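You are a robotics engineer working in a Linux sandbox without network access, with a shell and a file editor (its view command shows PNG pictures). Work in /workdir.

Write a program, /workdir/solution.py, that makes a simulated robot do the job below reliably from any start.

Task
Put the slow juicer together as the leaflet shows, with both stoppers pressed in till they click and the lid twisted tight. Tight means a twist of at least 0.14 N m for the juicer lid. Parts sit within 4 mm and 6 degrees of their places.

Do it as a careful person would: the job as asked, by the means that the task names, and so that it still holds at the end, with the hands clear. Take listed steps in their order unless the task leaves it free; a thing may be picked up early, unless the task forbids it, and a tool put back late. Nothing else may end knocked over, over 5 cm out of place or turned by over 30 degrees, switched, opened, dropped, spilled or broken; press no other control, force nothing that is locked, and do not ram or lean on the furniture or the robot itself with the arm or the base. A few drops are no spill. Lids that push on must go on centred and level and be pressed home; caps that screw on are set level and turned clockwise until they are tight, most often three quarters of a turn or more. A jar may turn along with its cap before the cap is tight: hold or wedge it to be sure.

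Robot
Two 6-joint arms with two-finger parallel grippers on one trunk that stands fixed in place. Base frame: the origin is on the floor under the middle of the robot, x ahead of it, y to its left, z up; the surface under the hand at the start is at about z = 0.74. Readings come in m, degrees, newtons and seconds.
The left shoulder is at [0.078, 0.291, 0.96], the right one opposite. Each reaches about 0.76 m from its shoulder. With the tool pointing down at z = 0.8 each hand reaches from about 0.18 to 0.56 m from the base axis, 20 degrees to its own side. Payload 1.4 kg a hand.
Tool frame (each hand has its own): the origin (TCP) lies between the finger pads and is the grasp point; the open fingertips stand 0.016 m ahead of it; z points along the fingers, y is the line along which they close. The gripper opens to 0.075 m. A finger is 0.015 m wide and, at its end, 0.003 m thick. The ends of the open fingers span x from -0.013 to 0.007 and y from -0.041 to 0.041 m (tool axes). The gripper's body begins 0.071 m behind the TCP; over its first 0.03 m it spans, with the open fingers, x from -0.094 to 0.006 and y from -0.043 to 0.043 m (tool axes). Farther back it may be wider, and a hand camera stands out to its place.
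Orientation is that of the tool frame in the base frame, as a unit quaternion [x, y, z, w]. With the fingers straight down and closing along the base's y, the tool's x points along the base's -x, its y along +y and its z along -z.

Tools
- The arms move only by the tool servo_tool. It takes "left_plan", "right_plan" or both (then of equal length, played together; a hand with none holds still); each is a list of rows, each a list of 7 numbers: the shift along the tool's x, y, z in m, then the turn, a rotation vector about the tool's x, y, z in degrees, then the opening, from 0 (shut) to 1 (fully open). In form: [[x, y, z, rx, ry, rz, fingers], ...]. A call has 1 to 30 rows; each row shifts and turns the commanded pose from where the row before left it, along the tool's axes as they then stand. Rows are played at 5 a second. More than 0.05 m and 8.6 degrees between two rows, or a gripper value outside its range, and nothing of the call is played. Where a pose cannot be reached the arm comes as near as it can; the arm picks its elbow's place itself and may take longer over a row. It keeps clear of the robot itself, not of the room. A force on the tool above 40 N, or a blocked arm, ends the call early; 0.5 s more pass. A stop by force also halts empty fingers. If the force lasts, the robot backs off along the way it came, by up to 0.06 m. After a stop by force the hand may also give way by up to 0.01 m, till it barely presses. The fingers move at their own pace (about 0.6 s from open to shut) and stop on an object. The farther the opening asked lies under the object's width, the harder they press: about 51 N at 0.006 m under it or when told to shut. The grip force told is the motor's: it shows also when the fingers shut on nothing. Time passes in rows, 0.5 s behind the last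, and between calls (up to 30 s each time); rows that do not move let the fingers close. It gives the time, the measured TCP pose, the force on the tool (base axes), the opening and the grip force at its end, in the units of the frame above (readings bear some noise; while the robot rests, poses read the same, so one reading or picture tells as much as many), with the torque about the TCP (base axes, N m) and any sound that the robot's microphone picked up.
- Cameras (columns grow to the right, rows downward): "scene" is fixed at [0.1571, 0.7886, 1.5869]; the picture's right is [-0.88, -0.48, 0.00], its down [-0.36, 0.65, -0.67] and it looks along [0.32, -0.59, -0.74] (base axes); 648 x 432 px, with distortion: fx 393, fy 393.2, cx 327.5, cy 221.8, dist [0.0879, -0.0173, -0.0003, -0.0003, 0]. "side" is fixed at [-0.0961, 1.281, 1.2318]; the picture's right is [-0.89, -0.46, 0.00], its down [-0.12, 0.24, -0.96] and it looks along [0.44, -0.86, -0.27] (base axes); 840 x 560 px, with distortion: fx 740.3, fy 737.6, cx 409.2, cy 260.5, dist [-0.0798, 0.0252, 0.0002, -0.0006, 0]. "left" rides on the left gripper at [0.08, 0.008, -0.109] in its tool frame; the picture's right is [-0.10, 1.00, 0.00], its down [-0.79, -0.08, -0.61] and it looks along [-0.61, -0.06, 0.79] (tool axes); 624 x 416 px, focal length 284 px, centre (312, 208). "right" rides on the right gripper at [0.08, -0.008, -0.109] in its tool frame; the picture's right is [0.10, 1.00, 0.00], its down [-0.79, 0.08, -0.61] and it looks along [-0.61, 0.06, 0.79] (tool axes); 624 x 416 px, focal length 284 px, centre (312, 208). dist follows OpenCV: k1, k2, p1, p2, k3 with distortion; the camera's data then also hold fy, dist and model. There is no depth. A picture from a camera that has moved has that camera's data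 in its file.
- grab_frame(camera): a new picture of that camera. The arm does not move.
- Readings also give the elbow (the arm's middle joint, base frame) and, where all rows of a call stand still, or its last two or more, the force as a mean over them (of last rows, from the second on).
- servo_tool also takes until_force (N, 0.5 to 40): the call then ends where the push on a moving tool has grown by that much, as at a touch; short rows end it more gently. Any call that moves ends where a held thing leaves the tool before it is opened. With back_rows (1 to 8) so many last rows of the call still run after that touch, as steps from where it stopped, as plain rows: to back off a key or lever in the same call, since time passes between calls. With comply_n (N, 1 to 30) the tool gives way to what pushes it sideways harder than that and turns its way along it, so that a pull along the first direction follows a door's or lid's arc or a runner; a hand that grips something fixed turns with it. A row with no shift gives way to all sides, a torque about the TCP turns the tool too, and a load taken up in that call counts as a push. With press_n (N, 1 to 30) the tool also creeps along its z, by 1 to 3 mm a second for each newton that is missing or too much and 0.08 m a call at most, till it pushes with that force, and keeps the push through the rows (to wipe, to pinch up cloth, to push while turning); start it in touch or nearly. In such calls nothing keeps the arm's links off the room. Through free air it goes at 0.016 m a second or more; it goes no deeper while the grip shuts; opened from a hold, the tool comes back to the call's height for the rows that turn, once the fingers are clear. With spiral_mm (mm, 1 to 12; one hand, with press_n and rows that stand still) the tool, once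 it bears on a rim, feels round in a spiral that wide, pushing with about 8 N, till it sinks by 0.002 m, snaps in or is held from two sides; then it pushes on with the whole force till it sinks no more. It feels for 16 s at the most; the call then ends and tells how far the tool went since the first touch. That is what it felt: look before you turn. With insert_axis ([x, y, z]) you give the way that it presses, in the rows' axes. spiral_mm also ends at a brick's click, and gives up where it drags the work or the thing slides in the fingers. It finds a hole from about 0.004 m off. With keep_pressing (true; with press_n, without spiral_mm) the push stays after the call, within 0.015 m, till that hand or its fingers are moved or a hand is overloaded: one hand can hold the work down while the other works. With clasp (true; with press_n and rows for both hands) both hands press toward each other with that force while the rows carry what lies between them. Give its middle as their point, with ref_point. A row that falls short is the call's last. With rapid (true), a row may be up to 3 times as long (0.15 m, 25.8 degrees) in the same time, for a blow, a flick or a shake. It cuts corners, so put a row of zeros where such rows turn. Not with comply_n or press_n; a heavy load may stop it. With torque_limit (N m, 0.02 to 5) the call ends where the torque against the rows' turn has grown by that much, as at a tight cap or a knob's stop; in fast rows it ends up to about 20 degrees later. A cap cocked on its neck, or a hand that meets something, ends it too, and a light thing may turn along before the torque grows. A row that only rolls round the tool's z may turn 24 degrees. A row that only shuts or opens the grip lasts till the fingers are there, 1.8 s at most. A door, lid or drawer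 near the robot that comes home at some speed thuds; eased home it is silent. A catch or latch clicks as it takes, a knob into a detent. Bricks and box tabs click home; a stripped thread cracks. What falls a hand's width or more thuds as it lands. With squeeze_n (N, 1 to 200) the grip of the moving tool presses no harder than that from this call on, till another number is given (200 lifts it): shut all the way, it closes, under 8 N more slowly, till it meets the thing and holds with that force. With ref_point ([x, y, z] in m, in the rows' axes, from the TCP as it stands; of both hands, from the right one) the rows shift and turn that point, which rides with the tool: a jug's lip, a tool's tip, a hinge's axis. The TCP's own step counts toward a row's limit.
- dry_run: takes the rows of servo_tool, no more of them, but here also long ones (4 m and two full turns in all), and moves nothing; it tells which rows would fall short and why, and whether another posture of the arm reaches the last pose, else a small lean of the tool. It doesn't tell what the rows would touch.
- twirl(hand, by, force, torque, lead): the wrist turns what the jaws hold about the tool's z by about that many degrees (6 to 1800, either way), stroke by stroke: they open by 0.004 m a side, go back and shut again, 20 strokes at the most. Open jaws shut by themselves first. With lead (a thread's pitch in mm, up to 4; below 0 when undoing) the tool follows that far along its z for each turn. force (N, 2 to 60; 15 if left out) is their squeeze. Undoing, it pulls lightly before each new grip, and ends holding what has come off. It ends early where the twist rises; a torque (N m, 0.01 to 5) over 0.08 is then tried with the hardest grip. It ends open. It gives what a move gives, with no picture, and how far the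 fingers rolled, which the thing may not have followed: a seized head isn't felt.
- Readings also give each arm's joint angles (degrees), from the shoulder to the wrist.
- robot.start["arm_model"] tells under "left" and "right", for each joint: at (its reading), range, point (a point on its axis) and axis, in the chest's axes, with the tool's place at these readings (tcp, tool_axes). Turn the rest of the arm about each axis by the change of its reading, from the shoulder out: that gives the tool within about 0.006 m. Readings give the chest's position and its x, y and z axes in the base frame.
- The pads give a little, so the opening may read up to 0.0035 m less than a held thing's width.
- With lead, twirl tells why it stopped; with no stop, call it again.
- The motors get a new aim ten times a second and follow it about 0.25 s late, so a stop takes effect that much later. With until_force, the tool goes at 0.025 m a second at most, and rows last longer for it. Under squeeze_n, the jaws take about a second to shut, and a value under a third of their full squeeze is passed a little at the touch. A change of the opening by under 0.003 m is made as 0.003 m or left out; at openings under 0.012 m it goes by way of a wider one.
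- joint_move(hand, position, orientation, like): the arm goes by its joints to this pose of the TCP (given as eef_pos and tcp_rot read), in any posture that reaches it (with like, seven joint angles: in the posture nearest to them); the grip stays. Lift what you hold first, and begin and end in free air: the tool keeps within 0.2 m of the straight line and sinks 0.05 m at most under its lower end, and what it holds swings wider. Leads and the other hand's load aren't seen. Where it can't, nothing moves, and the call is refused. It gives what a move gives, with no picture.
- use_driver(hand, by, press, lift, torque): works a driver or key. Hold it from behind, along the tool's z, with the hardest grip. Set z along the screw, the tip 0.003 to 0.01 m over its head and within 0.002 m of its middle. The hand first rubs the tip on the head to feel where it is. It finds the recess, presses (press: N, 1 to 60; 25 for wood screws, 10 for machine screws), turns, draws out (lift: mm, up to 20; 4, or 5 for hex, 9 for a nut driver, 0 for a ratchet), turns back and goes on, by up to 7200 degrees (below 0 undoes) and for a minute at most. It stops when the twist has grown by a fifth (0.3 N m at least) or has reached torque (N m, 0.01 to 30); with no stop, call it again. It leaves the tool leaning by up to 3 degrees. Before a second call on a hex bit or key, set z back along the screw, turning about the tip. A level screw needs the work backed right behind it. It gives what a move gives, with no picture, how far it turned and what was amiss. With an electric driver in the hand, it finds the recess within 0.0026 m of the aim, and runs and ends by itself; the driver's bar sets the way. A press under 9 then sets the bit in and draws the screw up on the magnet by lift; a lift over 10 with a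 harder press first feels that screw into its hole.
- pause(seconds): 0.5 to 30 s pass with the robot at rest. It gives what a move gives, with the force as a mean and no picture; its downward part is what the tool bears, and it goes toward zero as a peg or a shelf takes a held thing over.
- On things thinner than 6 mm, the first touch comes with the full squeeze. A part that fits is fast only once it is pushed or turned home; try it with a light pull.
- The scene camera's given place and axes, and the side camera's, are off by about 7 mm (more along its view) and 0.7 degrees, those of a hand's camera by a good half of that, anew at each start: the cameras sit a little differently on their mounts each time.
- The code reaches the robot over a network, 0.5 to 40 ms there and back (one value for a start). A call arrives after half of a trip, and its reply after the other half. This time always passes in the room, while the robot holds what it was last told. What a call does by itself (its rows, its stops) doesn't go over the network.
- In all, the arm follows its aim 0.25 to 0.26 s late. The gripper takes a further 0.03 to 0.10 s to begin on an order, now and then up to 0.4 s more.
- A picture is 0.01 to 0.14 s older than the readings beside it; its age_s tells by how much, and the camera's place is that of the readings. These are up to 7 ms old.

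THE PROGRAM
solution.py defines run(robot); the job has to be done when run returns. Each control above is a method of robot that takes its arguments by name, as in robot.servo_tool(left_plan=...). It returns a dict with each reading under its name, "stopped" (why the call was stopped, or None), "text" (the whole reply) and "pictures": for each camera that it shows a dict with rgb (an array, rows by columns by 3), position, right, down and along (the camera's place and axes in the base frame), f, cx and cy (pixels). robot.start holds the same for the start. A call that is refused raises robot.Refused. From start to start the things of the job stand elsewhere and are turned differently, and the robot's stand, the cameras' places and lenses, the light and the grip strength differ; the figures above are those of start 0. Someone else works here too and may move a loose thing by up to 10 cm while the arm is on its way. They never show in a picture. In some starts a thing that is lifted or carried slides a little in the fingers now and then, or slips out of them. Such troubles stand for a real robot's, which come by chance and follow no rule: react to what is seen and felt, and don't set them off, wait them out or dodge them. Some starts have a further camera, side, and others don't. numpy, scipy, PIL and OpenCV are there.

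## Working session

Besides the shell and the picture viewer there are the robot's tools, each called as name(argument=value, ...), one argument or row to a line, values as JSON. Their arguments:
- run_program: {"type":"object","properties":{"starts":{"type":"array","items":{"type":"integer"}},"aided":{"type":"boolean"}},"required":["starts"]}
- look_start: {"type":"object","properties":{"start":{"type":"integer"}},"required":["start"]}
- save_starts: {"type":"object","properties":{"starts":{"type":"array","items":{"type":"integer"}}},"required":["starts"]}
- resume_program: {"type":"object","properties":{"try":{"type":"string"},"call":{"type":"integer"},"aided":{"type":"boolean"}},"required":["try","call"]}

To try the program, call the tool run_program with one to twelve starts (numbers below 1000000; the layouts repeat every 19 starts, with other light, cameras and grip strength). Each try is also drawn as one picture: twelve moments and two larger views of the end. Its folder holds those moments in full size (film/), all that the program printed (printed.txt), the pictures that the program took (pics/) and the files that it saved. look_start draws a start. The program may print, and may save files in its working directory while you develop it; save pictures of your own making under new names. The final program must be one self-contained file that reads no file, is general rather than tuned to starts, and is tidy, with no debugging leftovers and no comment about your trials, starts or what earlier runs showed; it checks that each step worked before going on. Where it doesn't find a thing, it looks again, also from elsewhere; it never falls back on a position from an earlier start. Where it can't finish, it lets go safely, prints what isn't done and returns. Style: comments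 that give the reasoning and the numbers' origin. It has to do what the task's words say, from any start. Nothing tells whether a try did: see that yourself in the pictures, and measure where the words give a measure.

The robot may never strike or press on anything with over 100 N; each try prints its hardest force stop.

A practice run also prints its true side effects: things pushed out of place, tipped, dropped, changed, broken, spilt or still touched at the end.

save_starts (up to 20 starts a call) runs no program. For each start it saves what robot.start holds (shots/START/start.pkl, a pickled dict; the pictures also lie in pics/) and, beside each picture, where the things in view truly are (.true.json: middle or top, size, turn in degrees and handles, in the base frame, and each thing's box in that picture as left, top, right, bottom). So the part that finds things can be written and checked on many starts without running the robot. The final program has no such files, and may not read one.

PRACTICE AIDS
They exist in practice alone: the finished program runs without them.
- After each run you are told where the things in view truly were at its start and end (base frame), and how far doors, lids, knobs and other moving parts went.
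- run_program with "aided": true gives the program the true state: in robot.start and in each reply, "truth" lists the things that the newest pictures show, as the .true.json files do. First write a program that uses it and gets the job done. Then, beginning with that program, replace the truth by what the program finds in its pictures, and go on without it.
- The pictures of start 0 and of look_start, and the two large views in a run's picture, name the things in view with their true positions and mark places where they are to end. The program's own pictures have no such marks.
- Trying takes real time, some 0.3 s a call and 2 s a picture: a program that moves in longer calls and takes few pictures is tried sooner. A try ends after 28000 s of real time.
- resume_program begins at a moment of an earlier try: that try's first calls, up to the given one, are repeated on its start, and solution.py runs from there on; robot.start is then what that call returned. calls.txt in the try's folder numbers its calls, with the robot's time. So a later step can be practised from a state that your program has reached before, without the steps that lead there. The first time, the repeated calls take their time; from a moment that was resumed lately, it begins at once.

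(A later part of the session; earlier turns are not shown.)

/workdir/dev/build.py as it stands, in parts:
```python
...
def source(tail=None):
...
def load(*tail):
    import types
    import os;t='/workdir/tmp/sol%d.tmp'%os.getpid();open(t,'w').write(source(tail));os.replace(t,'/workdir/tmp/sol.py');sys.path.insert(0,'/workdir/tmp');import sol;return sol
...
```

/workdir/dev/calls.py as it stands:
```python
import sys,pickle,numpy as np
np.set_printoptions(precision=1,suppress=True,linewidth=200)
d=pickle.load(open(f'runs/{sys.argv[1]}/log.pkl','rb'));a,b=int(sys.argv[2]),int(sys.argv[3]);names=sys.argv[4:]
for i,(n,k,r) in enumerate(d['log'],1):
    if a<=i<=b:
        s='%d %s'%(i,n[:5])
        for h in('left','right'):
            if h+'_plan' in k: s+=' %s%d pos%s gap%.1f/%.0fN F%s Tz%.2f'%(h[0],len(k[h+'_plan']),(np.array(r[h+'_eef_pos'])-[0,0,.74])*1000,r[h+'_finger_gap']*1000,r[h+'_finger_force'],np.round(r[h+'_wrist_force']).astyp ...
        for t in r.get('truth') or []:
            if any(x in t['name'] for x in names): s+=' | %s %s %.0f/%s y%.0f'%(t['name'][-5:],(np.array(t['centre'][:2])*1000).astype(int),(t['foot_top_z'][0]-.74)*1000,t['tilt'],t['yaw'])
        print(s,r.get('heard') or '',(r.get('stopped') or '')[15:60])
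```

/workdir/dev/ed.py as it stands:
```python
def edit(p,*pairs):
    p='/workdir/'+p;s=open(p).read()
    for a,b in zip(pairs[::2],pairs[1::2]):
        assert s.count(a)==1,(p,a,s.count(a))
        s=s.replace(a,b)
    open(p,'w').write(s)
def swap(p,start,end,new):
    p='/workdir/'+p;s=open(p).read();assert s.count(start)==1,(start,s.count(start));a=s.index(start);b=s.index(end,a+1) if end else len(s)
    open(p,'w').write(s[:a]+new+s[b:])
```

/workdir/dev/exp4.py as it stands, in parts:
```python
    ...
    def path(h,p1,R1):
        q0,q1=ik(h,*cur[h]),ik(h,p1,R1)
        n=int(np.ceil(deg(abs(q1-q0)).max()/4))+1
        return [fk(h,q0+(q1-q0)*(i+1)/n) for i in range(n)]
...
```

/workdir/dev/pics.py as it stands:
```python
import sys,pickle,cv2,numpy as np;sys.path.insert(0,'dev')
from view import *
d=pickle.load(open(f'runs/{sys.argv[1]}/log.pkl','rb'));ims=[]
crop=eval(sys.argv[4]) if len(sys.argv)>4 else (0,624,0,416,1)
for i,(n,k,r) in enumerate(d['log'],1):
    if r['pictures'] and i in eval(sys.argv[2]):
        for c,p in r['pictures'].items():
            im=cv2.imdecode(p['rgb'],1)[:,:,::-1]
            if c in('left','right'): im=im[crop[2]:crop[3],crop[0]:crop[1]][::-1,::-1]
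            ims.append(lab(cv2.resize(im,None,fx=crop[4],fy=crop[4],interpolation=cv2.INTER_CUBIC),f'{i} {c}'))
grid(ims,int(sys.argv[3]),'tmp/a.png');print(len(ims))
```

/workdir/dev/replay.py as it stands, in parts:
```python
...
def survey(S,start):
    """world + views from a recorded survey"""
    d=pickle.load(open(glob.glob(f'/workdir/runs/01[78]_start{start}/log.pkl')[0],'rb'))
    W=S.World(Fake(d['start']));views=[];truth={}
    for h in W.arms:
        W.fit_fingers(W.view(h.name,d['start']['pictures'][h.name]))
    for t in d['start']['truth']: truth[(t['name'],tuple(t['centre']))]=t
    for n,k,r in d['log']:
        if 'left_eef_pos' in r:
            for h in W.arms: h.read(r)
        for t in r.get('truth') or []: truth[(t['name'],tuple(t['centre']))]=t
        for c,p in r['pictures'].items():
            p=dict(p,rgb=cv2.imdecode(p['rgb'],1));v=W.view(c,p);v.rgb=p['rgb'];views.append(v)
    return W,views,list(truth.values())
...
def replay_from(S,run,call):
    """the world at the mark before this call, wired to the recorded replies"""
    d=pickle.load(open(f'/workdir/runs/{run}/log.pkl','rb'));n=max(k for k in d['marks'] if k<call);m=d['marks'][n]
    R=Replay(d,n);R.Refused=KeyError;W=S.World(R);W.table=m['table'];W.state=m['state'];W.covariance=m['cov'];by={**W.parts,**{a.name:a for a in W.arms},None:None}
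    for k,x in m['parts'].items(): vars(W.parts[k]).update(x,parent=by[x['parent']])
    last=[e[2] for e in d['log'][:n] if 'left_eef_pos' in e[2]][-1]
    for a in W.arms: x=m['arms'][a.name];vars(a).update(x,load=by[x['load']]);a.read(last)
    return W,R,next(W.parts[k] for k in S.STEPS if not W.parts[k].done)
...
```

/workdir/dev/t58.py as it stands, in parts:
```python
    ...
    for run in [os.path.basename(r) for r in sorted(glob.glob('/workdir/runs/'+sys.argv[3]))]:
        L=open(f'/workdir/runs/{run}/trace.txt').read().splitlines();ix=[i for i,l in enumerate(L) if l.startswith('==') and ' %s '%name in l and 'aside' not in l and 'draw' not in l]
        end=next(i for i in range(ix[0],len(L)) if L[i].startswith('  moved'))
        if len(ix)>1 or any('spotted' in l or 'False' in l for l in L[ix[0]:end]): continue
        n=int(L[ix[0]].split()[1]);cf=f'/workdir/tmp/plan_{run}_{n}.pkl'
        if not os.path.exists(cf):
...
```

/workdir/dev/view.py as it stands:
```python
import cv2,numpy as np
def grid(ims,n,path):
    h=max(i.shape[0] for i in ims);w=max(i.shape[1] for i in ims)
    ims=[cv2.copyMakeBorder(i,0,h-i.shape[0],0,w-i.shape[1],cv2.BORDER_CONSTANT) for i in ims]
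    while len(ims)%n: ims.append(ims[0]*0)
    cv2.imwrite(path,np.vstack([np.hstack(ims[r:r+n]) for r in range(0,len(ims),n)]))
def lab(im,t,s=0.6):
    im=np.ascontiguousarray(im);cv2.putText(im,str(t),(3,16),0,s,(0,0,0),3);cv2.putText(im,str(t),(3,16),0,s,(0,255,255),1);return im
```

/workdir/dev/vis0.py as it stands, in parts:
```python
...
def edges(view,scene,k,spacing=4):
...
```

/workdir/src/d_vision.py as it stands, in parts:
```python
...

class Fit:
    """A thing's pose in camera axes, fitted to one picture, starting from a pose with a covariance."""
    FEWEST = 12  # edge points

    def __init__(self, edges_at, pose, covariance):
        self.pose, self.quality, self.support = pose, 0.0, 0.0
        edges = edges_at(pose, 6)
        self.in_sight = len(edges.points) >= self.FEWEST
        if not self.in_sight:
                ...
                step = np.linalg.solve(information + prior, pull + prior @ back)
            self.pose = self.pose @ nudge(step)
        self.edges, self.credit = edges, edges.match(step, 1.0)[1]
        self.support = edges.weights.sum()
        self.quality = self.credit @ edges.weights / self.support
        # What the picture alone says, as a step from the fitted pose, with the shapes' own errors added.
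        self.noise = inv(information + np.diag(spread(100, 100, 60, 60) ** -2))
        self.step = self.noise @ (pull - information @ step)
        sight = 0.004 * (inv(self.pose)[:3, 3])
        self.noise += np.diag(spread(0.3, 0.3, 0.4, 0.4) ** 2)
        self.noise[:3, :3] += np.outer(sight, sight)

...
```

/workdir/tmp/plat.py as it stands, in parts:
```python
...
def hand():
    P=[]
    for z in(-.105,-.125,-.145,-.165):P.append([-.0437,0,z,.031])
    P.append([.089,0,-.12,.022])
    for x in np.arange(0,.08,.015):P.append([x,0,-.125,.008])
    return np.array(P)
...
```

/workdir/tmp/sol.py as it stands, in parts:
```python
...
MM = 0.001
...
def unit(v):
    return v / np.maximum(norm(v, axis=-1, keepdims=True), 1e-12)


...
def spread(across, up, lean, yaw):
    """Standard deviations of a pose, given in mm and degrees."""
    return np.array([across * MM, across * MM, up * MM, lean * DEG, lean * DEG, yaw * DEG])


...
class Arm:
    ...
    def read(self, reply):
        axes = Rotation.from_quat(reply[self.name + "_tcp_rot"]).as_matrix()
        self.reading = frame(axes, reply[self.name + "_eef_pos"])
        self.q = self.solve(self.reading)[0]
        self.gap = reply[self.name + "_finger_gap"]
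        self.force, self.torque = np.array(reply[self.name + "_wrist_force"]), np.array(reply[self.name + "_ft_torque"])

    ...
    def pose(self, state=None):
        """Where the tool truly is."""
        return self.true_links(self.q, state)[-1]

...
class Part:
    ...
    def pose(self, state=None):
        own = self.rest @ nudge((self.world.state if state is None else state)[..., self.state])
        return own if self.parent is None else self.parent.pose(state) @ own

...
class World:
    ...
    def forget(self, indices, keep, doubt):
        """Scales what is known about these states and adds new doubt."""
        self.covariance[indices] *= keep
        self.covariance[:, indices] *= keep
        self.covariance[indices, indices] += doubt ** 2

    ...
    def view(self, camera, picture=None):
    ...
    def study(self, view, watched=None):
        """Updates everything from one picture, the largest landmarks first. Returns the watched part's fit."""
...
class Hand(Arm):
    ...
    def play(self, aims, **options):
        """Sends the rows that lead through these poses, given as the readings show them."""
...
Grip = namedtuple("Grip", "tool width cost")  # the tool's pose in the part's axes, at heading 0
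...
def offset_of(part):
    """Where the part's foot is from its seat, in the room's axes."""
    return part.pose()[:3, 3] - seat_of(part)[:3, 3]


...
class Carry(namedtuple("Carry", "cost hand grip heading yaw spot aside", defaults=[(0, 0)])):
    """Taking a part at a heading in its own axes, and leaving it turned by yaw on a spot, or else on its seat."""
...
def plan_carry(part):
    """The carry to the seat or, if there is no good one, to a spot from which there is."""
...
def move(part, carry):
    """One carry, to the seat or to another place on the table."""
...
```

run_program(
  starts=[122,125,126,128,129,130],
  aided=true,
)

```text
start 122: the program ran to its end; ended at 817 s after 612 calls; force stops 0; side effects: none; picture: runs/040_start122/film.png
truly, at the start (base frame, m): juicer base middle [0.456, 0.019, 0.818], turned -65.0 degrees; juice cup middle [0.344, -0.51, 0.783], turned 75.0 degrees; pulp cup middle [0.259, 0.089, 0.783], turned -17.0 degrees; cup sieve middle [0.255, -0.06, 0.752], turned -23.0 degrees; juicer bowl middle [0.59, 0.328, 0.769], turned -89.0 degrees; shaft seal middle [0.216, 0.021, 0.744], turned 12.0 degrees; wiper cage middle [0.252, 0.265, 0.773], turned 131.0 degrees; juicing screen middle [0.421, 0.32, 0.779], turned 70.0 degrees; auger middle [0.394, -0.393, 0.784], turned -71.0 degrees; hopper middle [0.521, -0.418, 0.762], turned -48.0 degrees; pusher middle [0.249, -0.227, 0.788], turned -7.0 degrees; spout stopper middle [0.184, -0.056, 0.75], turned -20.0 degrees; spout stopper middle [0.225, -0.409, 0.75], turned -111.0 degrees; juicer lid middle [0.414, -0.248, 0.792], turned 77.0 degrees
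truly, at the end (base frame, m): juicer base middle [0.456, 0.019, 0.818], turned -65.0 degrees; juice cup middle [0.499, -0.069, 0.795], turned -159.0 degrees; pulp cup middle [0.415, 0.107, 0.795], turned -1.0 degrees; cup sieve middle [0.5, -0.07, 0.836], turned 12.0 degrees; juicer bowl middle [0.456, 0.02, 0.894], turned -66.0 degrees; wiper cage middle [0.456, 0.021, 0.902], turned 114.0 degrees; juicing screen middle [0.456, 0.02, 0.908], turned 31.0 degrees; auger middle [0.456, 0.019, 0.922], turned -12.0 degrees; hopper middle [0.455, 0.022, 1.027], turned -1.0 degrees; pusher middle [0.455, 0.021, 1.019], turned 39.0 degrees; spout stopper middle [0.488, -0.053, 0.896], turned 54.0 degrees; spout stopper middle [0.423, 0.094, 0.896], turned 73.0 degrees; juicer lid middle [0.456, 0.02, 0.967], turned -79.0 degrees
pulcup juicup (cag-) sie (cag-) (cag-) bow [183 a part has slipped out of the fingers] <sought 199 seal at[197.> sea? sea cag scr aug pulsto juisto? juisto lid hop pus
OFF seal[0. 0. 0.] t180 y0; hopper[-3.1  0.4 -0. ] t0 y0 | calls 612 real 1255 cpu 151

start 125: the program ran to its end; ended at 706 s after 549 calls; force stops 0; side effects: none; picture: runs/040_start125/film.png
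truly, at the start (base frame, m): juicer base middle [0.501, 0.04, 0.818], turned -89.0 degrees; juice cup middle [0.355, -0.394, 0.783], turned -177.0 degrees; pulp cup middle [0.367, 0.052, 0.783], turned -112.0 degrees; cup sieve middle [0.373, -0.115, 0.752], turned 153.0 degrees; juicer bowl middle [0.577, 0.321, 0.769], turned -111.0 degrees; shaft seal middle [0.282, 0.148, 0.744], turned 118.0 degrees; wiper cage middle [0.342, 0.299, 0.773], turned -119.0 degrees; juicing screen middle [0.376, 0.461, 0.779], turned -4.0 degrees; auger middle [0.301, -0.22, 0.784], turned 60.0 degrees; hopper middle [0.564, -0.391, 0.762], turned 162.0 degrees; pusher middle [0.275, -0.052, 0.788], turned -124.0 degrees; spout stopper middle [0.388, -0.201, 0.75], turned -2.0 degrees; spout stopper middle [0.271, -0.118, 0.75], turned -99.0 degrees; juicer lid middle [0.541, -0.208, 0.792], turned 24.0 degrees
truly, at the end (base frame, m): juicer base middle [0.501, 0.04, 0.818], turned -89.0 degrees; juice cup middle [0.504, -0.057, 0.795], turned -95.0 degrees; pulp cup middle [0.5, 0.137, 0.795], turned -130.0 degrees; juicer bowl middle [0.501, 0.041, 0.894], turned -90.0 degrees; wiper cage middle [0.501, 0.042, 0.902], turned -90.0 degrees; juicing screen middle [0.5, 0.041, 0.908], turned -66.0 degrees; auger middle [0.501, 0.041, 0.921], turned 91.0 degrees; hopper middle [0.501, 0.042, 1.027], turned -155.0 degrees; pusher middle [0.502, 0.041, 1.019], turned -83.0 degrees; spout stopper middle [0.501, 0.121, 0.896], turned 8.0 degrees; juicer lid middle [0.501, 0.041, 0.967], turned 160.0 degrees
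pulcup juicup sie bow [170 the fingers have missed the seal] (sea-) <sought 189 seal at[279.> sea cag scr aug pulsto x juisto lid hop pus
all seated | calls 549 real 1165 cpu 114

start 126: the program ran to its end; ended at 872 s after 696 calls; force stops 0; side effects: none; picture: runs/040_start126/film.png
truly, at the start (base frame, m): juicer base middle [0.57, 0.14, 0.818], turned -90.0 degrees; juice cup middle [0.439, -0.19, 0.783], turned -37.0 degrees; pulp cup middle [0.704, 0.134, 0.783], turned 145.0 degrees; cup sieve middle [0.416, 0.179, 0.752], turned 39.0 degrees; juicer bowl middle [0.615, 0.454, 0.769], turned -61.0 degrees; shaft seal middle [0.438, -0.082, 0.744], turned -57.0 degrees; wiper cage middle [0.416, 0.394, 0.773], turned -73.0 degrees; juicing screen middle [0.433, 0.543, 0.779], turned -90.0 degrees; auger middle [0.445, 0.022, 0.784], turned -72.0 degrees; hopper middle [0.653, -0.35, 0.762], turned 143.0 degrees; pusher middle [0.36, -0.238, 0.788], turned -87.0 degrees; spout stopper middle [0.522, -0.13, 0.75], turned 103.0 degrees; spout stopper middle [0.325, -0.167, 0.75], turned 29.0 degrees; juicer lid middle [0.639, -0.101, 0.792], turned -82.0 degrees
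truly, at the end (base frame, m): juicer base middle [0.57, 0.14, 0.818], turned -90.0 degrees; juice cup middle [0.571, 0.043, 0.795], turned -6.0 degrees; pulp cup middle [0.571, 0.237, 0.795], turned 161.0 degrees; cup sieve middle [0.572, 0.044, 0.836], turned 40.0 degrees; juicer bowl middle [0.57, 0.141, 0.894], turned -91.0 degrees; wiper cage middle [0.571, 0.141, 0.902], turned -96.0 degrees; juicing screen middle [0.571, 0.141, 0.908], turned -112.0 degrees; auger middle [0.57, 0.14, 0.921], turned -85.0 degrees; hopper middle [0.571, 0.141, 1.027], turned -153.0 degrees; pusher middle [0.571, 0.141, 1.019], turned -45.0 degrees; spout stopper middle [0.572, 0.221, 0.896], turned 29.0 degrees; juicer lid middle [0.57, 0.141, 0.967], turned 116.0 degrees
pulcup juicup sie bow sea cag scr aug pulsto x x x x x x x x x x x x x x x x [489 the juice stopper doesn't go down] juisto? juisto lid hop? hop pus
OFF sieve[-2.6  2.  -0. ] t0 y0; cage[-1.  1.  0.] t0 y-6 | calls 696 real 1497 cpu 133

start 128: the program ran to its end; ended at 669 s after 510 calls; force stops 0; side effects: none; picture: runs/040_start128/film.png
truly, at the start (base frame, m): juicer base middle [0.471, 0.059, 0.818], turned -86.0 degrees; juice cup middle [0.349, -0.299, 0.783], turned 127.0 degrees; pulp cup middle [0.234, 0.154, 0.783], turned 73.0 degrees; cup sieve middle [0.318, -0.031, 0.752], turned 171.0 degrees; juicer bowl middle [0.694, 0.221, 0.769], turned 48.0 degrees; shaft seal middle [0.45, -0.119, 0.744], turned 96.0 degrees; wiper cage middle [0.377, 0.28, 0.773], turned -72.0 degrees; juicing screen middle [0.423, 0.473, 0.779], turned -110.0 degrees; auger middle [0.397, -0.2, 0.784], turned -20.0 degrees; hopper middle [0.556, -0.367, 0.762], turned -18.0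 degrees; pusher middle [0.299, -0.181, 0.788], turned -103.0 degrees; spout stopper middle [0.339, -0.124, 0.75], turned -73.0 degrees; spout stopper middle [0.422, -0.273, 0.75], turned -126.0 degrees; juicer lid middle [0.567, -0.202, 0.792], turned 99.0 degrees
truly, at the end (base frame, m): juicer base middle [0.471, 0.059, 0.818], turned -86.0 degrees; juice cup middle [0.478, -0.037, 0.795], turned -168.0 degrees; cup sieve middle [0.479, -0.039, 0.836], turned 165.0 degrees; juicer bowl middle [0.472, 0.061, 0.894], turned -87.0 degrees; wiper cage middle [0.471, 0.061, 0.902], turned -86.0 degrees; juicing screen middle [0.472, 0.061, 0.908], turned -165.0 degrees; auger middle [0.471, 0.06, 0.922], turned -27.0 degrees; hopper middle [0.472, 0.061, 1.027], turned 35.0 degrees; pusher middle [0.472, 0.061, 1.019], turned -68.0 degrees; spout stopper middle [0.476, -0.019, 0.896], turned -59.0 degrees; juicer lid middle [0.472, 0.061, 0.967], turned -67.0 degrees
pulcup juicup sie bow sea cag scr aug x pulsto juisto lid hop pus
all seated | calls 510 real 1075 cpu 114

start 129: the program ran to its end; ended at 824 s after 623 calls; force stops 0; side effects: none; picture: runs/040_start129/film.png
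truly, at the start (base frame, m): juicer base middle [0.621, 0.042, 0.818], turned 1.0 degrees; juice cup middle [0.577, -0.338, 0.783], turned -75.0 degrees; pulp cup middle [0.326, -0.199, 0.783], turned -99.0 degrees; cup sieve middle [0.327, -0.054, 0.752], turned 159.0 degrees; juicer bowl middle [0.712, 0.285, 0.769], turned 178.0 degrees; shaft seal middle [0.419, -0.272, 0.744], turned -45.0 degrees; wiper cage middle [0.418, 0.274, 0.773], turned 5.0 degrees; juicing screen middle [0.49, 0.454, 0.779], turned -140.0 degrees; auger middle [0.365, 0.075, 0.784], turned 49.0 degrees; hopper middle [0.477, -0.485, 0.762], turned 124.0 degrees; pusher middle [0.492, -0.369, 0.788], turned 129.0 degrees; spout stopper middle [0.376, -0.394, 0.75], turned 72.0 degrees; spout stopper middle [0.353, -0.345, 0.75], turned 106.0 degrees; juicer lid middle [0.478, -0.131, 0.792], turned 97.0 degrees
truly, at the end (base frame, m): juicer base middle [0.462, 0.052, 0.818], turned -9.0 degrees; juice cup middle [0.558, 0.036, 0.795], turned -11.0 degrees; pulp cup middle [0.366, 0.067, 0.795], turned -69.0 degrees; cup sieve middle [0.559, 0.035, 0.836], turned -171.0 degrees; juicer bowl middle [0.462, 0.052, 0.894], turned -10.0 degrees; wiper cage middle [0.461, 0.052, 0.902], turned -11.0 degrees; juicing screen middle [0.462, 0.052, 0.908], turned 169.0 degrees; auger middle [0.461, 0.053, 0.922], turned 52.0 degrees; hopper middle [0.461, 0.052, 1.027], turned -169.0 degrees; pusher middle [0.462, 0.053, 1.019], turned 179.0 degrees; spout stopper middle [0.54, 0.038, 0.896], turned 151.0 degrees; spout stopper middle [0.383, 0.066, 0.896], turned 126.0 degrees; juicer lid middle [0.462, 0.052, 0.967], turned -64.0 degrees
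[40 the auger isn't where it was] (aug+) (cag-) aug? <pulled 124 [460.9 50.> pulcup juicup sie bow? (bow-) bow sea cag scr aug pulsto juisto lid hop pus
all seated | calls 623 real 1179 cpu 130

start 130: the program ran to its end; ended at 819 s after 620 calls; force stops 0; side effects: none; picture: runs/040_start130/film.png
truly, at the start (base frame, m): juicer base middle [0.583, 0.209, 0.818], turned 116.0 degrees; juice cup middle [0.268, -0.335, 0.783], turned -148.0 degrees; pulp cup middle [0.351, 0.226, 0.783], turned -70.0 degrees; cup sieve middle [0.262, 0.163, 0.752], turned 82.0 degrees; juicer bowl middle [0.623, 0.468, 0.769], turned 154.0 degrees; shaft seal middle [0.294, 0.09, 0.744], turned -56.0 degrees; wiper cage middle [0.326, 0.377, 0.773], turned -5.0 degrees; juicing screen middle [0.311, 0.542, 0.779], turned -179.0 degrees; auger middle [0.37, 0.022, 0.784], turned 108.0 degrees; hopper middle [0.453, -0.31, 0.762], turned -52.0 degrees; pusher middle [0.259, -0.014, 0.788], turned 37.0 degrees; spout stopper middle [0.342, -0.217, 0.75], turned -1.0 degrees; spout stopper middle [0.301, -0.172, 0.75], turned -12.0 degrees; juicer lid middle [0.503, -0.12, 0.792], turned 125.0 degrees
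truly, at the end (base frame, m): juicer base middle [0.583, 0.209, 0.818], turned 116.0 degrees; juice cup middle [0.542, 0.297, 0.795], turned -103.0 degrees; pulp cup middle [0.626, 0.122, 0.795], turned -74.0 degrees; cup sieve middle [0.54, 0.298, 0.836], turned 108.0 degrees; juicer bowl middle [0.583, 0.208, 0.894], turned 114.0 degrees; wiper cage middle [0.584, 0.208, 0.902], turned -67.0 degrees; juicing screen middle [0.583, 0.208, 0.908], turned 134.0 degrees; auger middle [0.583, 0.209, 0.921], turned 119.0 degrees; hopper middle [0.584, 0.208, 1.027], turned 21.0 degrees; pusher middle [0.584, 0.208, 1.019], turned 103.0 degrees; spout stopper middle [0.617, 0.135, 0.896], turned 92.0 degrees; spout stopper middle [0.55, 0.28, 0.896], turned 2.0 degrees; juicer lid middle [0.583, 0.208, 0.967], turned -31.0 degrees
pulcup (jui-) (cag-) juicup (cag-) (cag-) sie (cag-) <sought 165 cage at[327.> [165 the cage had to be looked for] (cag-) (cag-) (cag-) bow (cag-) <sought 235 cage at[327.> [235 the cage had to be looked for] (cag-) (cag-) (cag-) sea (cag-) cag scr aug pulsto juisto lid hop? hop pus
all seated | calls 620 real 1266 cpu 193
```

```bash
cd /workdir && awk '/^== [0-9]+ juice st/{p=1} /^== [0-9]+ lid/{p=0} p' runs/040_start126/trace.txt | cut -c1-130 | awk 'NR<=22 || NR>52'; python3 dev/calls.py 040_start126 225 560 cage | awk '{k=$NF; if (k!=l) print; l=k}' | cut -c1-140; awk '/^== [0-9]+ seal/{p=1} /^== [0-9]+ cage/{p=0} p' runs/040_start125/trace.txt | cut -c1-130 | head -14;  python3 dev/calls.py 040_start125 166 170 seal
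```

```text
== 338 juice stopper right tilt50 cost1.4 
    look 341 q0.67 n58 j1 L1  at[ 524. -128.   -0.] err[ 1 -2 -1] foot0 tilt0 gap41.0
    look 345 q0.54 n60 j2 L1  at[ 524. -128.   -0.] err[ 1 -2 -1] foot0 tilt0 gap41.0
    look 348 q0.67 n44 j2 L0S  at[ 525. -128.   -0.] err[ 1 -2 -1] foot0 tilt0 gap41.0
    held 352 q0.52 n30 j1 L1  at[ 525. -127.   41.] err[ 0 -2 -1] foot40 tilt1 gap21.5
    held 354 q0.55 n30 j3 L1  off[-0.   1.  23.4] lean0 err[-1 -2  0] foot169 tilt1 gap22.2
    held 359 q0.53 n31 j3 L1  off[-0.8 -0.1 12.8] lean0 err[-2 -3  0] foot158 tilt1 gap22.6
    held 364 q0.49 n31 j2 L1  off[4.  1.8 7.1] lean1 err[-2 -2  0] foot153 tilt2 gap22.6
  descend 364 False aside [0. 0.] F [-1. -1.  2.]
    held 367 q0.61 n29 j1 L1  off[ 1.  -0.9 13.5] lean0 err[-2 -3  0] foot159 tilt1 gap22.6
    held 372 q0.48 n35 j1 L1  off[3.1 3.2 7.2] lean1 err[-2 -4  0] foot153 tilt2 gap22.6
  descend 372 False aside [0. 0.] F [-2. -3.  2.]
    held 375 q0.61 n29 j1 L1  off[ 2.1  0.9 12.2] lean0 err[-3 -3  0] foot158 tilt1 gap22.6
    held 380 q0.50 n31 j1 L1  off[5.7 2.6 7.3] lean1 err[-2 -4  0] foot153 tilt2 gap22.6
  descend 380 False aside [1.8 0. ] F [-2. -3.  2.]
    held 383 q0.58 n33 j1 L1  off[-1.5 -0.9 11.3] lean0 err[-2 -4  0] foot156 tilt1 gap22.6
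    held 388 q0.49 n35 j1 L1  off[1.9 4.8 7.2] lean1 err[-2 -3  0] foot153 tilt2 gap22.6
  descend 388 False aside [-1.5  1.1] F [-3. -2.  3.]
    held 391 q0.55 n33 j0 L1  off[-1.5  0.6 11.2] lean0 err[-2 -5  1] foot156 tilt1 gap22.6
    held 397 q0.51 n31 j0 L1  off[ 3.7 -0.1  7.3] lean1 err[-2 -4  0] foot153 tilt2 gap22.6
  descend 397 False aside [ 0.6 -1.7] F [-3. -2.  2.]
    held 400 q0.62 n28 j0 L1  off[ 2.1 -0.5 11.7] lean0 err[-3 -4  0] foot157 tilt1 gap22.6
    held 488 q0.49 n31 j0 L1  off[ 5.2 -1.4  7.3] lean2 err[-3 -4  0] foot153 tilt0 gap22.6
  descend 488 False aside [ 0.6 -3.5] F [-2. -2.  2.]
  !! 489 bring Trouble the juice stopper doesn't go down
    held 491 q0.62 n35 j0 L1  off[ 7.2 -0.4 52.5] lean1 err[-3 -4  0] foot198 tilt0 gap22.6
    held 493 q0.56 n35 j0 L1  at[ 526. -126.   31.] err[-3 -4  0] foot29 tilt2 gap22.6
    held 498 q0.53 n35 j0 L1  at[ 526. -128.   12.] err[-4 -4  0] foot11 tilt1 gap22.6
    held 502 q0.45 n35 j3 L1  at[ 526. -128.    1.] err[-4 -4  0] foot0 tilt1 gap22.6
  descend 502 True aside [0. 0.] F [-3. -1.  4.]
    seen 506 q0.63 n62 j8 L1  at[ 530. -127.    0.] err[ 0 -2 -1] foot0 tilt0
  moved 506 juice stopper False
== 506 juice stopper right tilt47 cost2.0 
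    look 508 q0.66 n61 j1 L1  at[ 531. -127.    0.] err[ 0 -2 -1] foot0 tilt0 gap41.3
    look 512 q0.59 n61 j1 L1  at[ 531. -126.    0.] err[ 0 -2 -1] foot0 tilt0 gap41.3
    look 515 q0.74 n60 j2 L0S  at[ 531. -126.    0.] err[ 0 -2 -1] foot0 tilt0 gap41.3
    held 519 q0.51 n31 j1 L1  at[ 530. -127.   39.] err[ 0 -2  0] foot38 tilt0 gap21.5
    held 521 q0.40 n33 j2 L1  off[ 2.4 -1.  23.5] lean1 err[-1 -2 -1] foot170 tilt1 gap22.2
    held 526 q0.44 n36 j2 L1  off[-0.1 -0.8 14.3] lean0 err[-1 -3  0] foot160 tilt1 gap22.6
    held 531 q0.46 n24 j3 L3  off[-0.5 -0.8  4.3] lean0 err[-1 -3  0] foot150 tilt1 gap22.6
  descend 531 True aside [0. 0.] F [-3. -2.  4.]
   [533]  {'heard': 'snap'}
  finished 533 True  off[-4.   2.3 -1.8] lean0 err[-5  0 -2] foot146 tilt0 F [-0. -7. 12.] T [-1.1  0.   0.1]
  moved 536 juice stopper True
225 servo l3 pos[565.9 185.6 205.4] gap4.3/30N F[3 0 1] Tz0.02 |  cage [569 141] 133/0 y-90  
264 servo l1 pos[575.4  98.9 211.4] gap13.7/0N F[-3  1 -1] Tz-0.01 |  cage [572 138] 128/3 y-93  
335 servo l5 pos[563.9 221.  164.3] gap22.6/36N F[ 0  6 11] Tz-0.02 |  cage [571 138] 129/0 y-93 snap 
336 servo l4 pos[565.5 223.3 166.3] gap22.6/37N F[4 1 5] Tz-0.03 |  cage [571 138] 129/0 y-93  
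363 servo r18 pos[575.5  58.7 174. ] gap22.6/35N F[-1 -1  2] Tz-0.02 |  cage [571 139] 129/0 y-92  
533 servo r9 pos[567.3  59.2 165.4] gap22.6/34N F[ 0 -7 12] Tz0.01 |  cage [571 141] 129/0 y-92 snap 
534 servo r4 pos[569.4  57.5 167.4] gap22.6/34N F[2 0 6] Tz-0.01 |  cage [571 141] 129/0 y-92  
== 158 seal left tilt25 cost3.2 
    look 160 q0.71 n65 j4 L1  at[279. 148.  -0.] err[-1  0 -1] foot0 tilt0 gap42.9
    look 164 q0.70 n71 j3 L1  at[279. 148.  -0.] err[-1  0 -1] foot0 tilt0 gap42.9
    look 167 q0.62 n76 j2 L1  at[279. 148.  -0.] err[-1  0 -1] foot0 tilt0 gap42.9
  !! 170 take Lost the fingers have missed the seal
  spotted 174 seal False 0  at[279. 148.  -0.] err[-1  0 -1] foot0 tilt0
  sought 189 seal  at[279. 148.  -0.] err[-1  0 -1] foot0 tilt0 lean0
  relocated 189 seal  at[279. 148.  -0.] err[-1  0 -1] foot0 tilt0
== 189 seal left tilt22 cost4.0 
    look 191 q0.72 n63 j3 L1  at[278. 148.  -0.] err[-2  0 -1] foot0 tilt0 gap42.5
    look 195 q0.70 n72 j2 L1  at[278. 148.  -0.] err[-2  0 -1] foot0 tilt0 gap42.5
    look 198 q0.62 n77 j2 L1  at[278. 148.  -0.] err[-2  1 -1] foot0 tilt0 gap42.2
    held 202 q0.61 n48 j3 L1  at[278. 148.  38.] err[ 0  0 -2] foot38 tilt0 gap25.3
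    held 204 q0.59 n48 j3 L1  off[ 0.2 -2.6 70.8] lean1 err[ 1 -1 -2] foot201 tilt2 gap25.3
166 servo l3 pos[279.3 146.4  18.5] gap42.9/0N F[0 0 1] Tz0.00 |  seal [282 148] 0/0 y118  
167 grab_ |  seal [282 148] 0/0 y118  
168 servo l3 pos[279.2 147.5  16.8] gap42.9/0N F[0 0 7] Tz0.01 |  seal [282 148] 0/0 y118  
169 servo l1 pos[279.7 147.7  16.7] gap34.3/4N F[-1  2  7] Tz-0.01 |  seal [282 148] 0/0 y118  
170 servo l1 pos[277.5 146.3  17.2] gap42.0/0N F[-3 -2 10] Tz0.07 |  seal [282 148] 0/0 y118  
```

```bash
cd /workdir && python3 - <<'E'
import pickle,numpy as np
np.set_printoptions(precision=1,suppress=True)
d=pickle.load(open('runs/040_start126/log.pkl','rb'));last=None
for i,(n,k,r) in enumerate(d['log'],1):
    T={t['name']:t for t in r.get('truth') or []}
    if 'juicer bowl' in T and 150<i<600:
        b=T['juicer bowl'];c=T.get('wiper cage');s=(b['centre'][:2],b['yaw'],b['tilt'],c and c['yaw'] if i>230 else 0)
        if s!=last: print(i,s,end='; ')
        last=s
print()
for i in 359,360,361,362,363,367,368,369,370,526,527,528,529,530:
    T=d['log'][i-1][2]['truth'];b=[t for t in T if t['name']=='juicer bowl'][0];s=min([t for t in T if 'stopper' in t['name']],key=lambda t:t['centre'][1]);a=np.radians(b['yaw'])
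    print(i,(np.array(s['centre'][:2])-b['centre'][:2])*1000-79.9*np.array([np.cos(a),np.sin(a)]),round(s['foot_top_z'][0]*1000-740),end='; ')
E
awk '/^== [0-9]+ screen/{p=1} /^== [0-9]+ auger/{p=0} p' runs/040_start126/trace.txt | grep -v look | cut -c1-130; python3 dev/calls.py 040_start126 255 266 screen; python3 dev/pics.py 040_start126 "[262,359,364,526]" 2 "(0,624,0,416,1.1)"
```

```text
151 ([0.568, 0.141], -89.0, 2, 0); 152 ([0.57, 0.141], -89.0, 2, 0); 153 ([0.57, 0.14], -89.0, 1, 0); 154 ([0.571, 0.14], -89.0, 1, 0); 157 ([0.57, 0.14], -90.0, 0, 0); 193 ([0.571, 0.14], -90.0, 0, 0); 194 ([0.57, 0.14], -90.0, 0, 0); 231 ([0.57, 0.14], -90.0, 0, -90.0); 264 ([0.57, 0.139], -90.0, 0, -93.0); 362 ([0.57, 0.139], -89.0, 0, -93.0); 363 ([0.57, 0.139], -89.0, 0, -92.0); 379 ([0.57, 0.14], -89.0, 0, -92.0); 429 ([0.57, 0.141], -89.0, 0, -92.0); 533 ([0.57, 0.142], -89.0, 0, -92.0); 561 ([0.57, 0.142], -89.0, 0, -93.0); 562 ([0.57, 0.141], -89.0, 0, -93.0); 565 ([0.569, 0.14], -90.0, 0, -95.0); 566 ([0.569, 0.141], -90.0, 0, -95.0); 567 ([0.57, 0.141], -91.0, 0, -96.0); 579 ([0.57, 0.141], -91.0, 0, -95.0); 580 ([0.57, 0.141], -91.0, 0, -96.0); 581 ([0.57, 0.14], -91.0, 0, -96.0); 582 ([0.57, 0.141], -91.0, 0, -96.0); 584 ([0.57, 0.141], -91.0, 0, -95.0); 590 ([0.569, 0.141], -91.0, 0, -95.0); 591 ([0.569, 0.141], -90.0, 0, -95.0); 592 ([0.57, 0.141], -91.0, 0, -95.0); 593 ([0.57, 0.141], -91.0, 0, -96.0); 594 ([0.57, 0.142], -91.0, 0, -96.0); 598 ([0.57, 0.141], -91.0, 0, -96.0); 
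359 [2.  3.9] 158; 360 [2.  3.9] 155; 361 [3.  3.9] 153; 362 [2.6 4.9] 153; 363 [5.6 4.9] 153; 367 [2.6 2.9] 159; 368 [0.6 2.9] 155; 369 [1.6 3.9] 153; 370 [2.6 5.9] 153; 526 [0.6 0.9] 160; 527 [0.6 0.9] 155; 528 [1.6 0.9] 153; 529 [1.6 1.9] 152; 530 [0.6 0.9] 150; == 231 screen left tilt45 cost3.7 
    held 245 q0.61 n268 j3 L1  at[429. 548.  39.] err[-2  1  0] foot37 tilt2 gap3.5
    held 247 q0.70 n264 j1 L1  off[-2.8 -0.5 80.9] lean0 err[ 0  1 -2] foot210 tilt1 gap3.5
    held 252 q0.67 n206 j0 L1  off[-0.7  0.5 35.1] lean0 err[ 0  1 -1] foot164 tilt0 gap3.5
    held 262 q0.55 n173 j4 L1  off[ 0.4  0.7 -0.5] lean0 err[ 0  0 -1] foot129 tilt1 gap3.5
  descend 262 True aside [0. 0.] F [-2.  0.  2.]
    seen 266 q0.63 n151 j1 L1  off[-0.3 -0.7 -0.3] lean0 err[-1  1 -1] foot129 tilt0
  moved 266 screen True
255 servo l3 pos[574.8 100.3 244.4] gap3.5/28N F[ 0 -1  0] Tz0.00 | creen [570 141] 162/1 y-107  
256 servo l3 pos[573.8  99.6 238.2] gap3.5/28N F[ 5 -4  0] Tz-0.02 | creen [569 142] 155/0 y-107  
257 servo l3 pos[574.8  99.5 233.4] gap3.5/28N F[1 0 1] Tz0.00 | creen [570 141] 151/1 y-107  
258 servo l3 pos[573.8 100.1 226. ] gap3.5/28N F[ 2 -1  0] Tz0.01 | creen [569 142] 143/0 y-107  
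259 servo l3 pos[573.7  99.4 220.4] gap3.5/28N F[ 0 -1  1] Tz-0.01 | creen [569 142] 138/0 y-107  
260 servo l3 pos[574.5  98.9 215.6] gap3.5/28N F[-3  1 -1] Tz0.03 | creen [570 141] 133/0 y-107  
261 servo l3 pos[575.2  99.  210.4] gap3.5/28N F[-2  0  2] Tz0.02 | creen [570 141] 129/1 y-107  
262 grab_ | creen [570 141] 129/1 y-107  
263 servo l4 pos[574.8  98.  210.7] gap3.5/27N F[-2  2  0] Tz0.01 | creen [570 141] 129/1 y-107  
264 servo l1 pos[575.4  98.9 211.4] gap13.7/0N F[-3  1 -1] Tz-0.01 | creen [572 138] 128/1 y-111  
265 servo l5 pos[557.6  97.6 256.9] gap13.7/0N F[0 0 0] Tz-0.02 | creen [571 139] 129/0 y-110  
266 grab_ | creen [571 139] 129/0 y-110  
4
```

View /workdir/tmp/a.png

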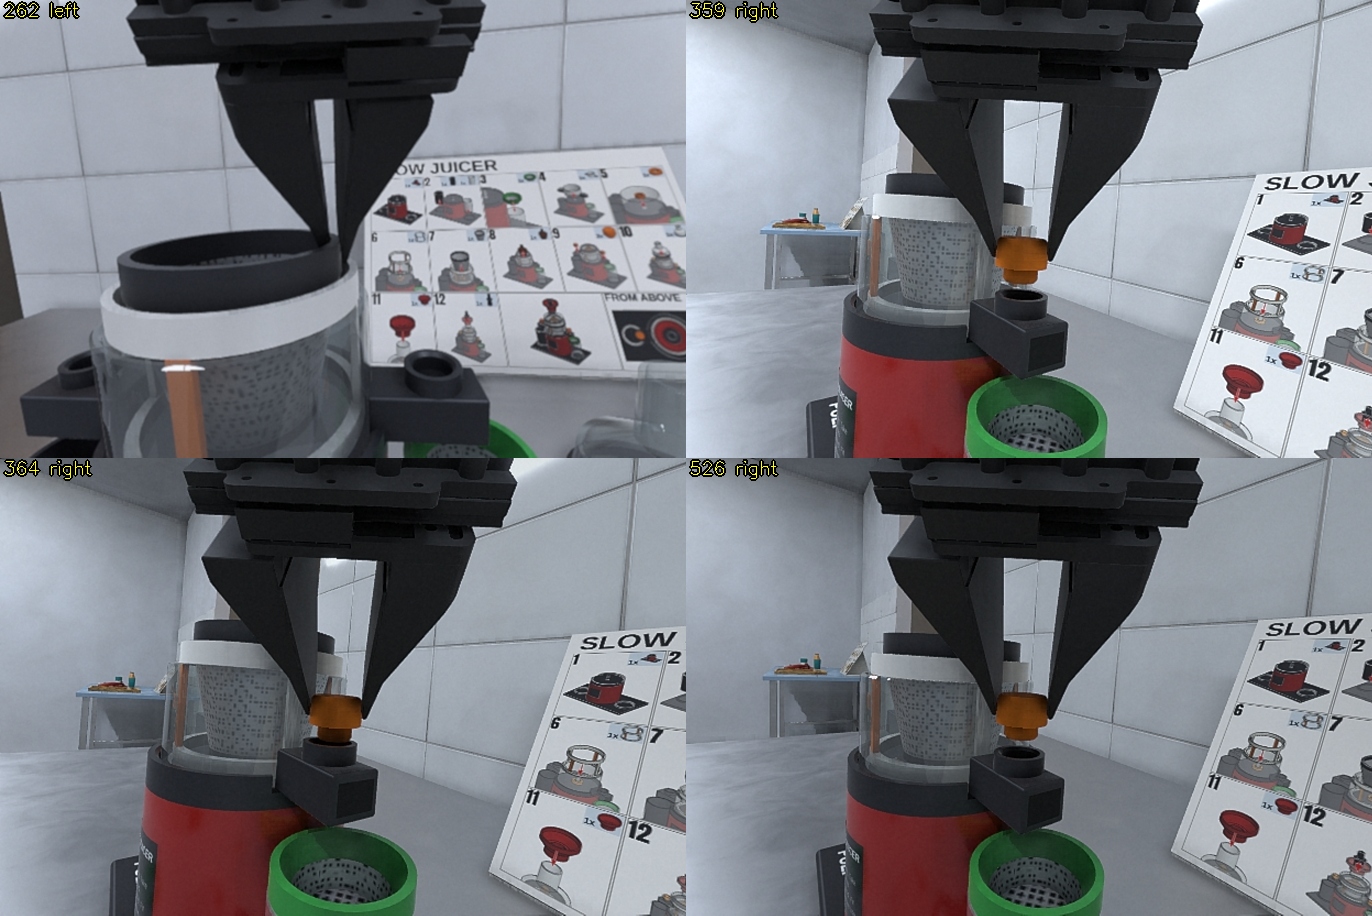

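```bash
cd /workdir && cat > dev/t59.py <<'E'
# stopper steps replayed with seated parts loosened: error of the offset from the true collar, in hand axes
import sys,os,types;from build import source;from replay import *
S=types.ModuleType('s');exec(source(['aid','rec']),vars(S));np.set_printoptions(precision=1,suppress=True,sign=' ',floatmode='fixed',linewidth=200)
class Stop(Exception): pass
S.Hand.travel=lambda s,goal:[s.play([s.reading]*2) for _ in range(4)]
variants=eval(sys.argv[2]);acc=[]
for name in sys.argv[1].split(','):
    for run in [os.path.basename(r) for pat in sys.argv[3:] for r in sorted(glob.glob('/workdir/runs/'+pat))]:
        L=open(f'/workdir/runs/{run}/trace.txt').read().splitlines();i=[i for i,l in enumerate(L) if l.startswith('==') and ' %s '%name in l and 'aside' not in l and 'draw' not in l][0]
        if 'via' in L[i] or any('spotted' in l or '!!' in l for l in L[i:i+7]): continue
        n=int(L[i].split()[1]);cf=f'/workdir/tmp/plan_{run}_{n}.pkl'
        if not os.path.exists(cf):
            W,R,p=replay_from(S,run,n+1);c=S.plan_carry(p);pickle.dump((c.hand.name,tuple(c.grip),c.heading,c.yaw),open(cf,'wb'))
        hn,g,he,ya=pickle.load(open(cf,'rb'));out=[]
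        for v in variants:
            W,R,p=replay_from(S,run,n+1);R.__class__=Loose;R.W=W;h=next(a for a in W.arms if a.name==hn);cnt=[0]
            for q in W.parts.values():
                if q.done: W.forget(q.state,1,S.spread(*v))
            def look(s,watched=None):
                f=s.world.study(s.world.view(s.name),watched);T=R.d['log'][R.n-1][2]['truth']
                if S.norm(S.offset_of(p)[:2])<.02: cnt[0]+=1
                if cnt[0]==2:
                    b=[x for x in T if x['name']=='juicer bowl'][0];a=np.radians(b['yaw']);t=min([x for x in T if x['name']=='spout stopper'],key=lambda x:S.norm(x['centre']-p.pose()[:3,3]))
                    e=S.offset_of(p)[:2]-(np.array(t['centre'][:2])-b['centre'][:2]-p.step.x*.001*np.array([np.cos(a),np.sin(a)]))
                    fw=S.unit(np.cross(h.pose()[:3,1],[0,0,1]))[:2];out.append([e@fw*1000,e@h.pose()[:2,1]*1000]);raise Stop
                return f
            S.Hand.look=look
            try: S.move(p,S.Carry(1,h,S.Grip(*g),he,ya,None))
            except (AssertionError,S.Trouble,Stop): pass
        if len(out)==len(variants):
            acc.append(out)
            if np.abs(out).max()>2.2: print(run,name,*np.array(out),flush=True)
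print(len(acc),'mean',*np.mean(acc,0),'std',*np.std(acc,0))
E
cd dev; export OMP_NUM_THREADS=1; V="[(0,0,0,0),(.7,0,0,.7),(1.5,.3,.3,1.5)]"; (timeout 570 python3 t59.py "pulp stopper" "$V" "039_*" "040_*" > ../tmp/o1.txt 2>&1 &  timeout 570 python3 t59.py "juice stopper" "$V" "040_*" "039_*" > ../tmp/o2.txt 2>&1; wait); cat ../tmp/o1.txt ../tmp/o2.txt
```

```text
039_start116 pulp stopper [ 2.4 -0.2] [ 2.3 -0.2] [ 2.1 -0.3]
11 mean [ 0.7  0.1] [ 0.7  0.2] [ 0.7  0.3] std [ 0.9  0.6] [ 0.9  0.6] [ 0.8  0.6]
040_start125 juice stopper [-2.4 -0.1] [-1.8  0.4] [-1.6  0.4]
040_start126 juice stopper [-4.9 -0.4] [-4.3 -0.3] [-4.1 -0.2]
040_start128 juice stopper [-2.7  0.5] [-0.9  0.4] [-0.2  0.3]
039_start114 juice stopper [-2.7 -0.6] [-1.8 -0.5] [-2.9 -1.5]
11 mean [-1.4 -0.1] [-0.6  0.0] [-0.5 -0.0] std [ 1.7  0.7] [ 1.7  0.4] [ 1.8  0.6]
```

```bash
cd /workdir && python3 - <<'E'
import sys;sys.path.insert(0,'dev')
from ed import *
edit('src/d_vision.py','''        sight = 0.004 * (inv(self.pose)[:3, 3])
''','''        # The range comes from the size, and blur and lighting make edges lie a bit too far in or out.
        sight = inv(self.pose)[:3, 3] * max(0.004, SZ[0] * (12 * MM / norm(edges.points.std(0))) ** SZ[1])
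''','class Fit:','SZ = [0, 1]\n\n\nclass Fit:')
s=open('dev/t59.py').read().replace("W.forget(q.state,1,S.spread(*v))","W.forget(q.state,1,S.spread(.7,0,0,.7));S.SZ[:]=v");open('dev/t59.py','w').write(s)
E
cd dev; export OMP_NUM_THREADS=1; V="[(0,1),(.02,2),(.04,2),(.08,2)]"; (timeout 570 python3 t59.py "pulp stopper" "$V" "039_*" "040_*" > ../tmp/o1.txt 2>&1 &  timeout 570 python3 t59.py "juice stopper" "$V" "040_*" "039_*" > ../tmp/o2.txt 2>&1; wait); cat ../tmp/o1.txt ../tmp/o2.txt
```

```text
039_start116 pulp stopper [ 2.3 -0.2] [ 1.7 -0.2] [ 1.3 -0.2] [ 1.0 -0.3]
11 mean [ 0.7  0.2] [ 0.6  0.2] [ 0.6  0.2] [ 0.6  0.2] std [ 0.9  0.6] [ 0.7  0.5] [ 0.7  0.5] [ 0.7  0.5]
040_start125 juice stopper [-1.8  0.4] [-2.0  0.3] [-2.2  0.3] [-2.3  0.3]
040_start126 juice stopper [-4.3 -0.3] [-3.2 -0.2] [-2.4 -0.1] [-2.0 -0.1]
11 mean [-0.6  0.0] [-0.5  0.1] [-0.4  0.1] [-0.4  0.1] std [ 1.7  0.4] [ 1.3  0.4] [ 1.1  0.4] [ 1.1  0.4]
```

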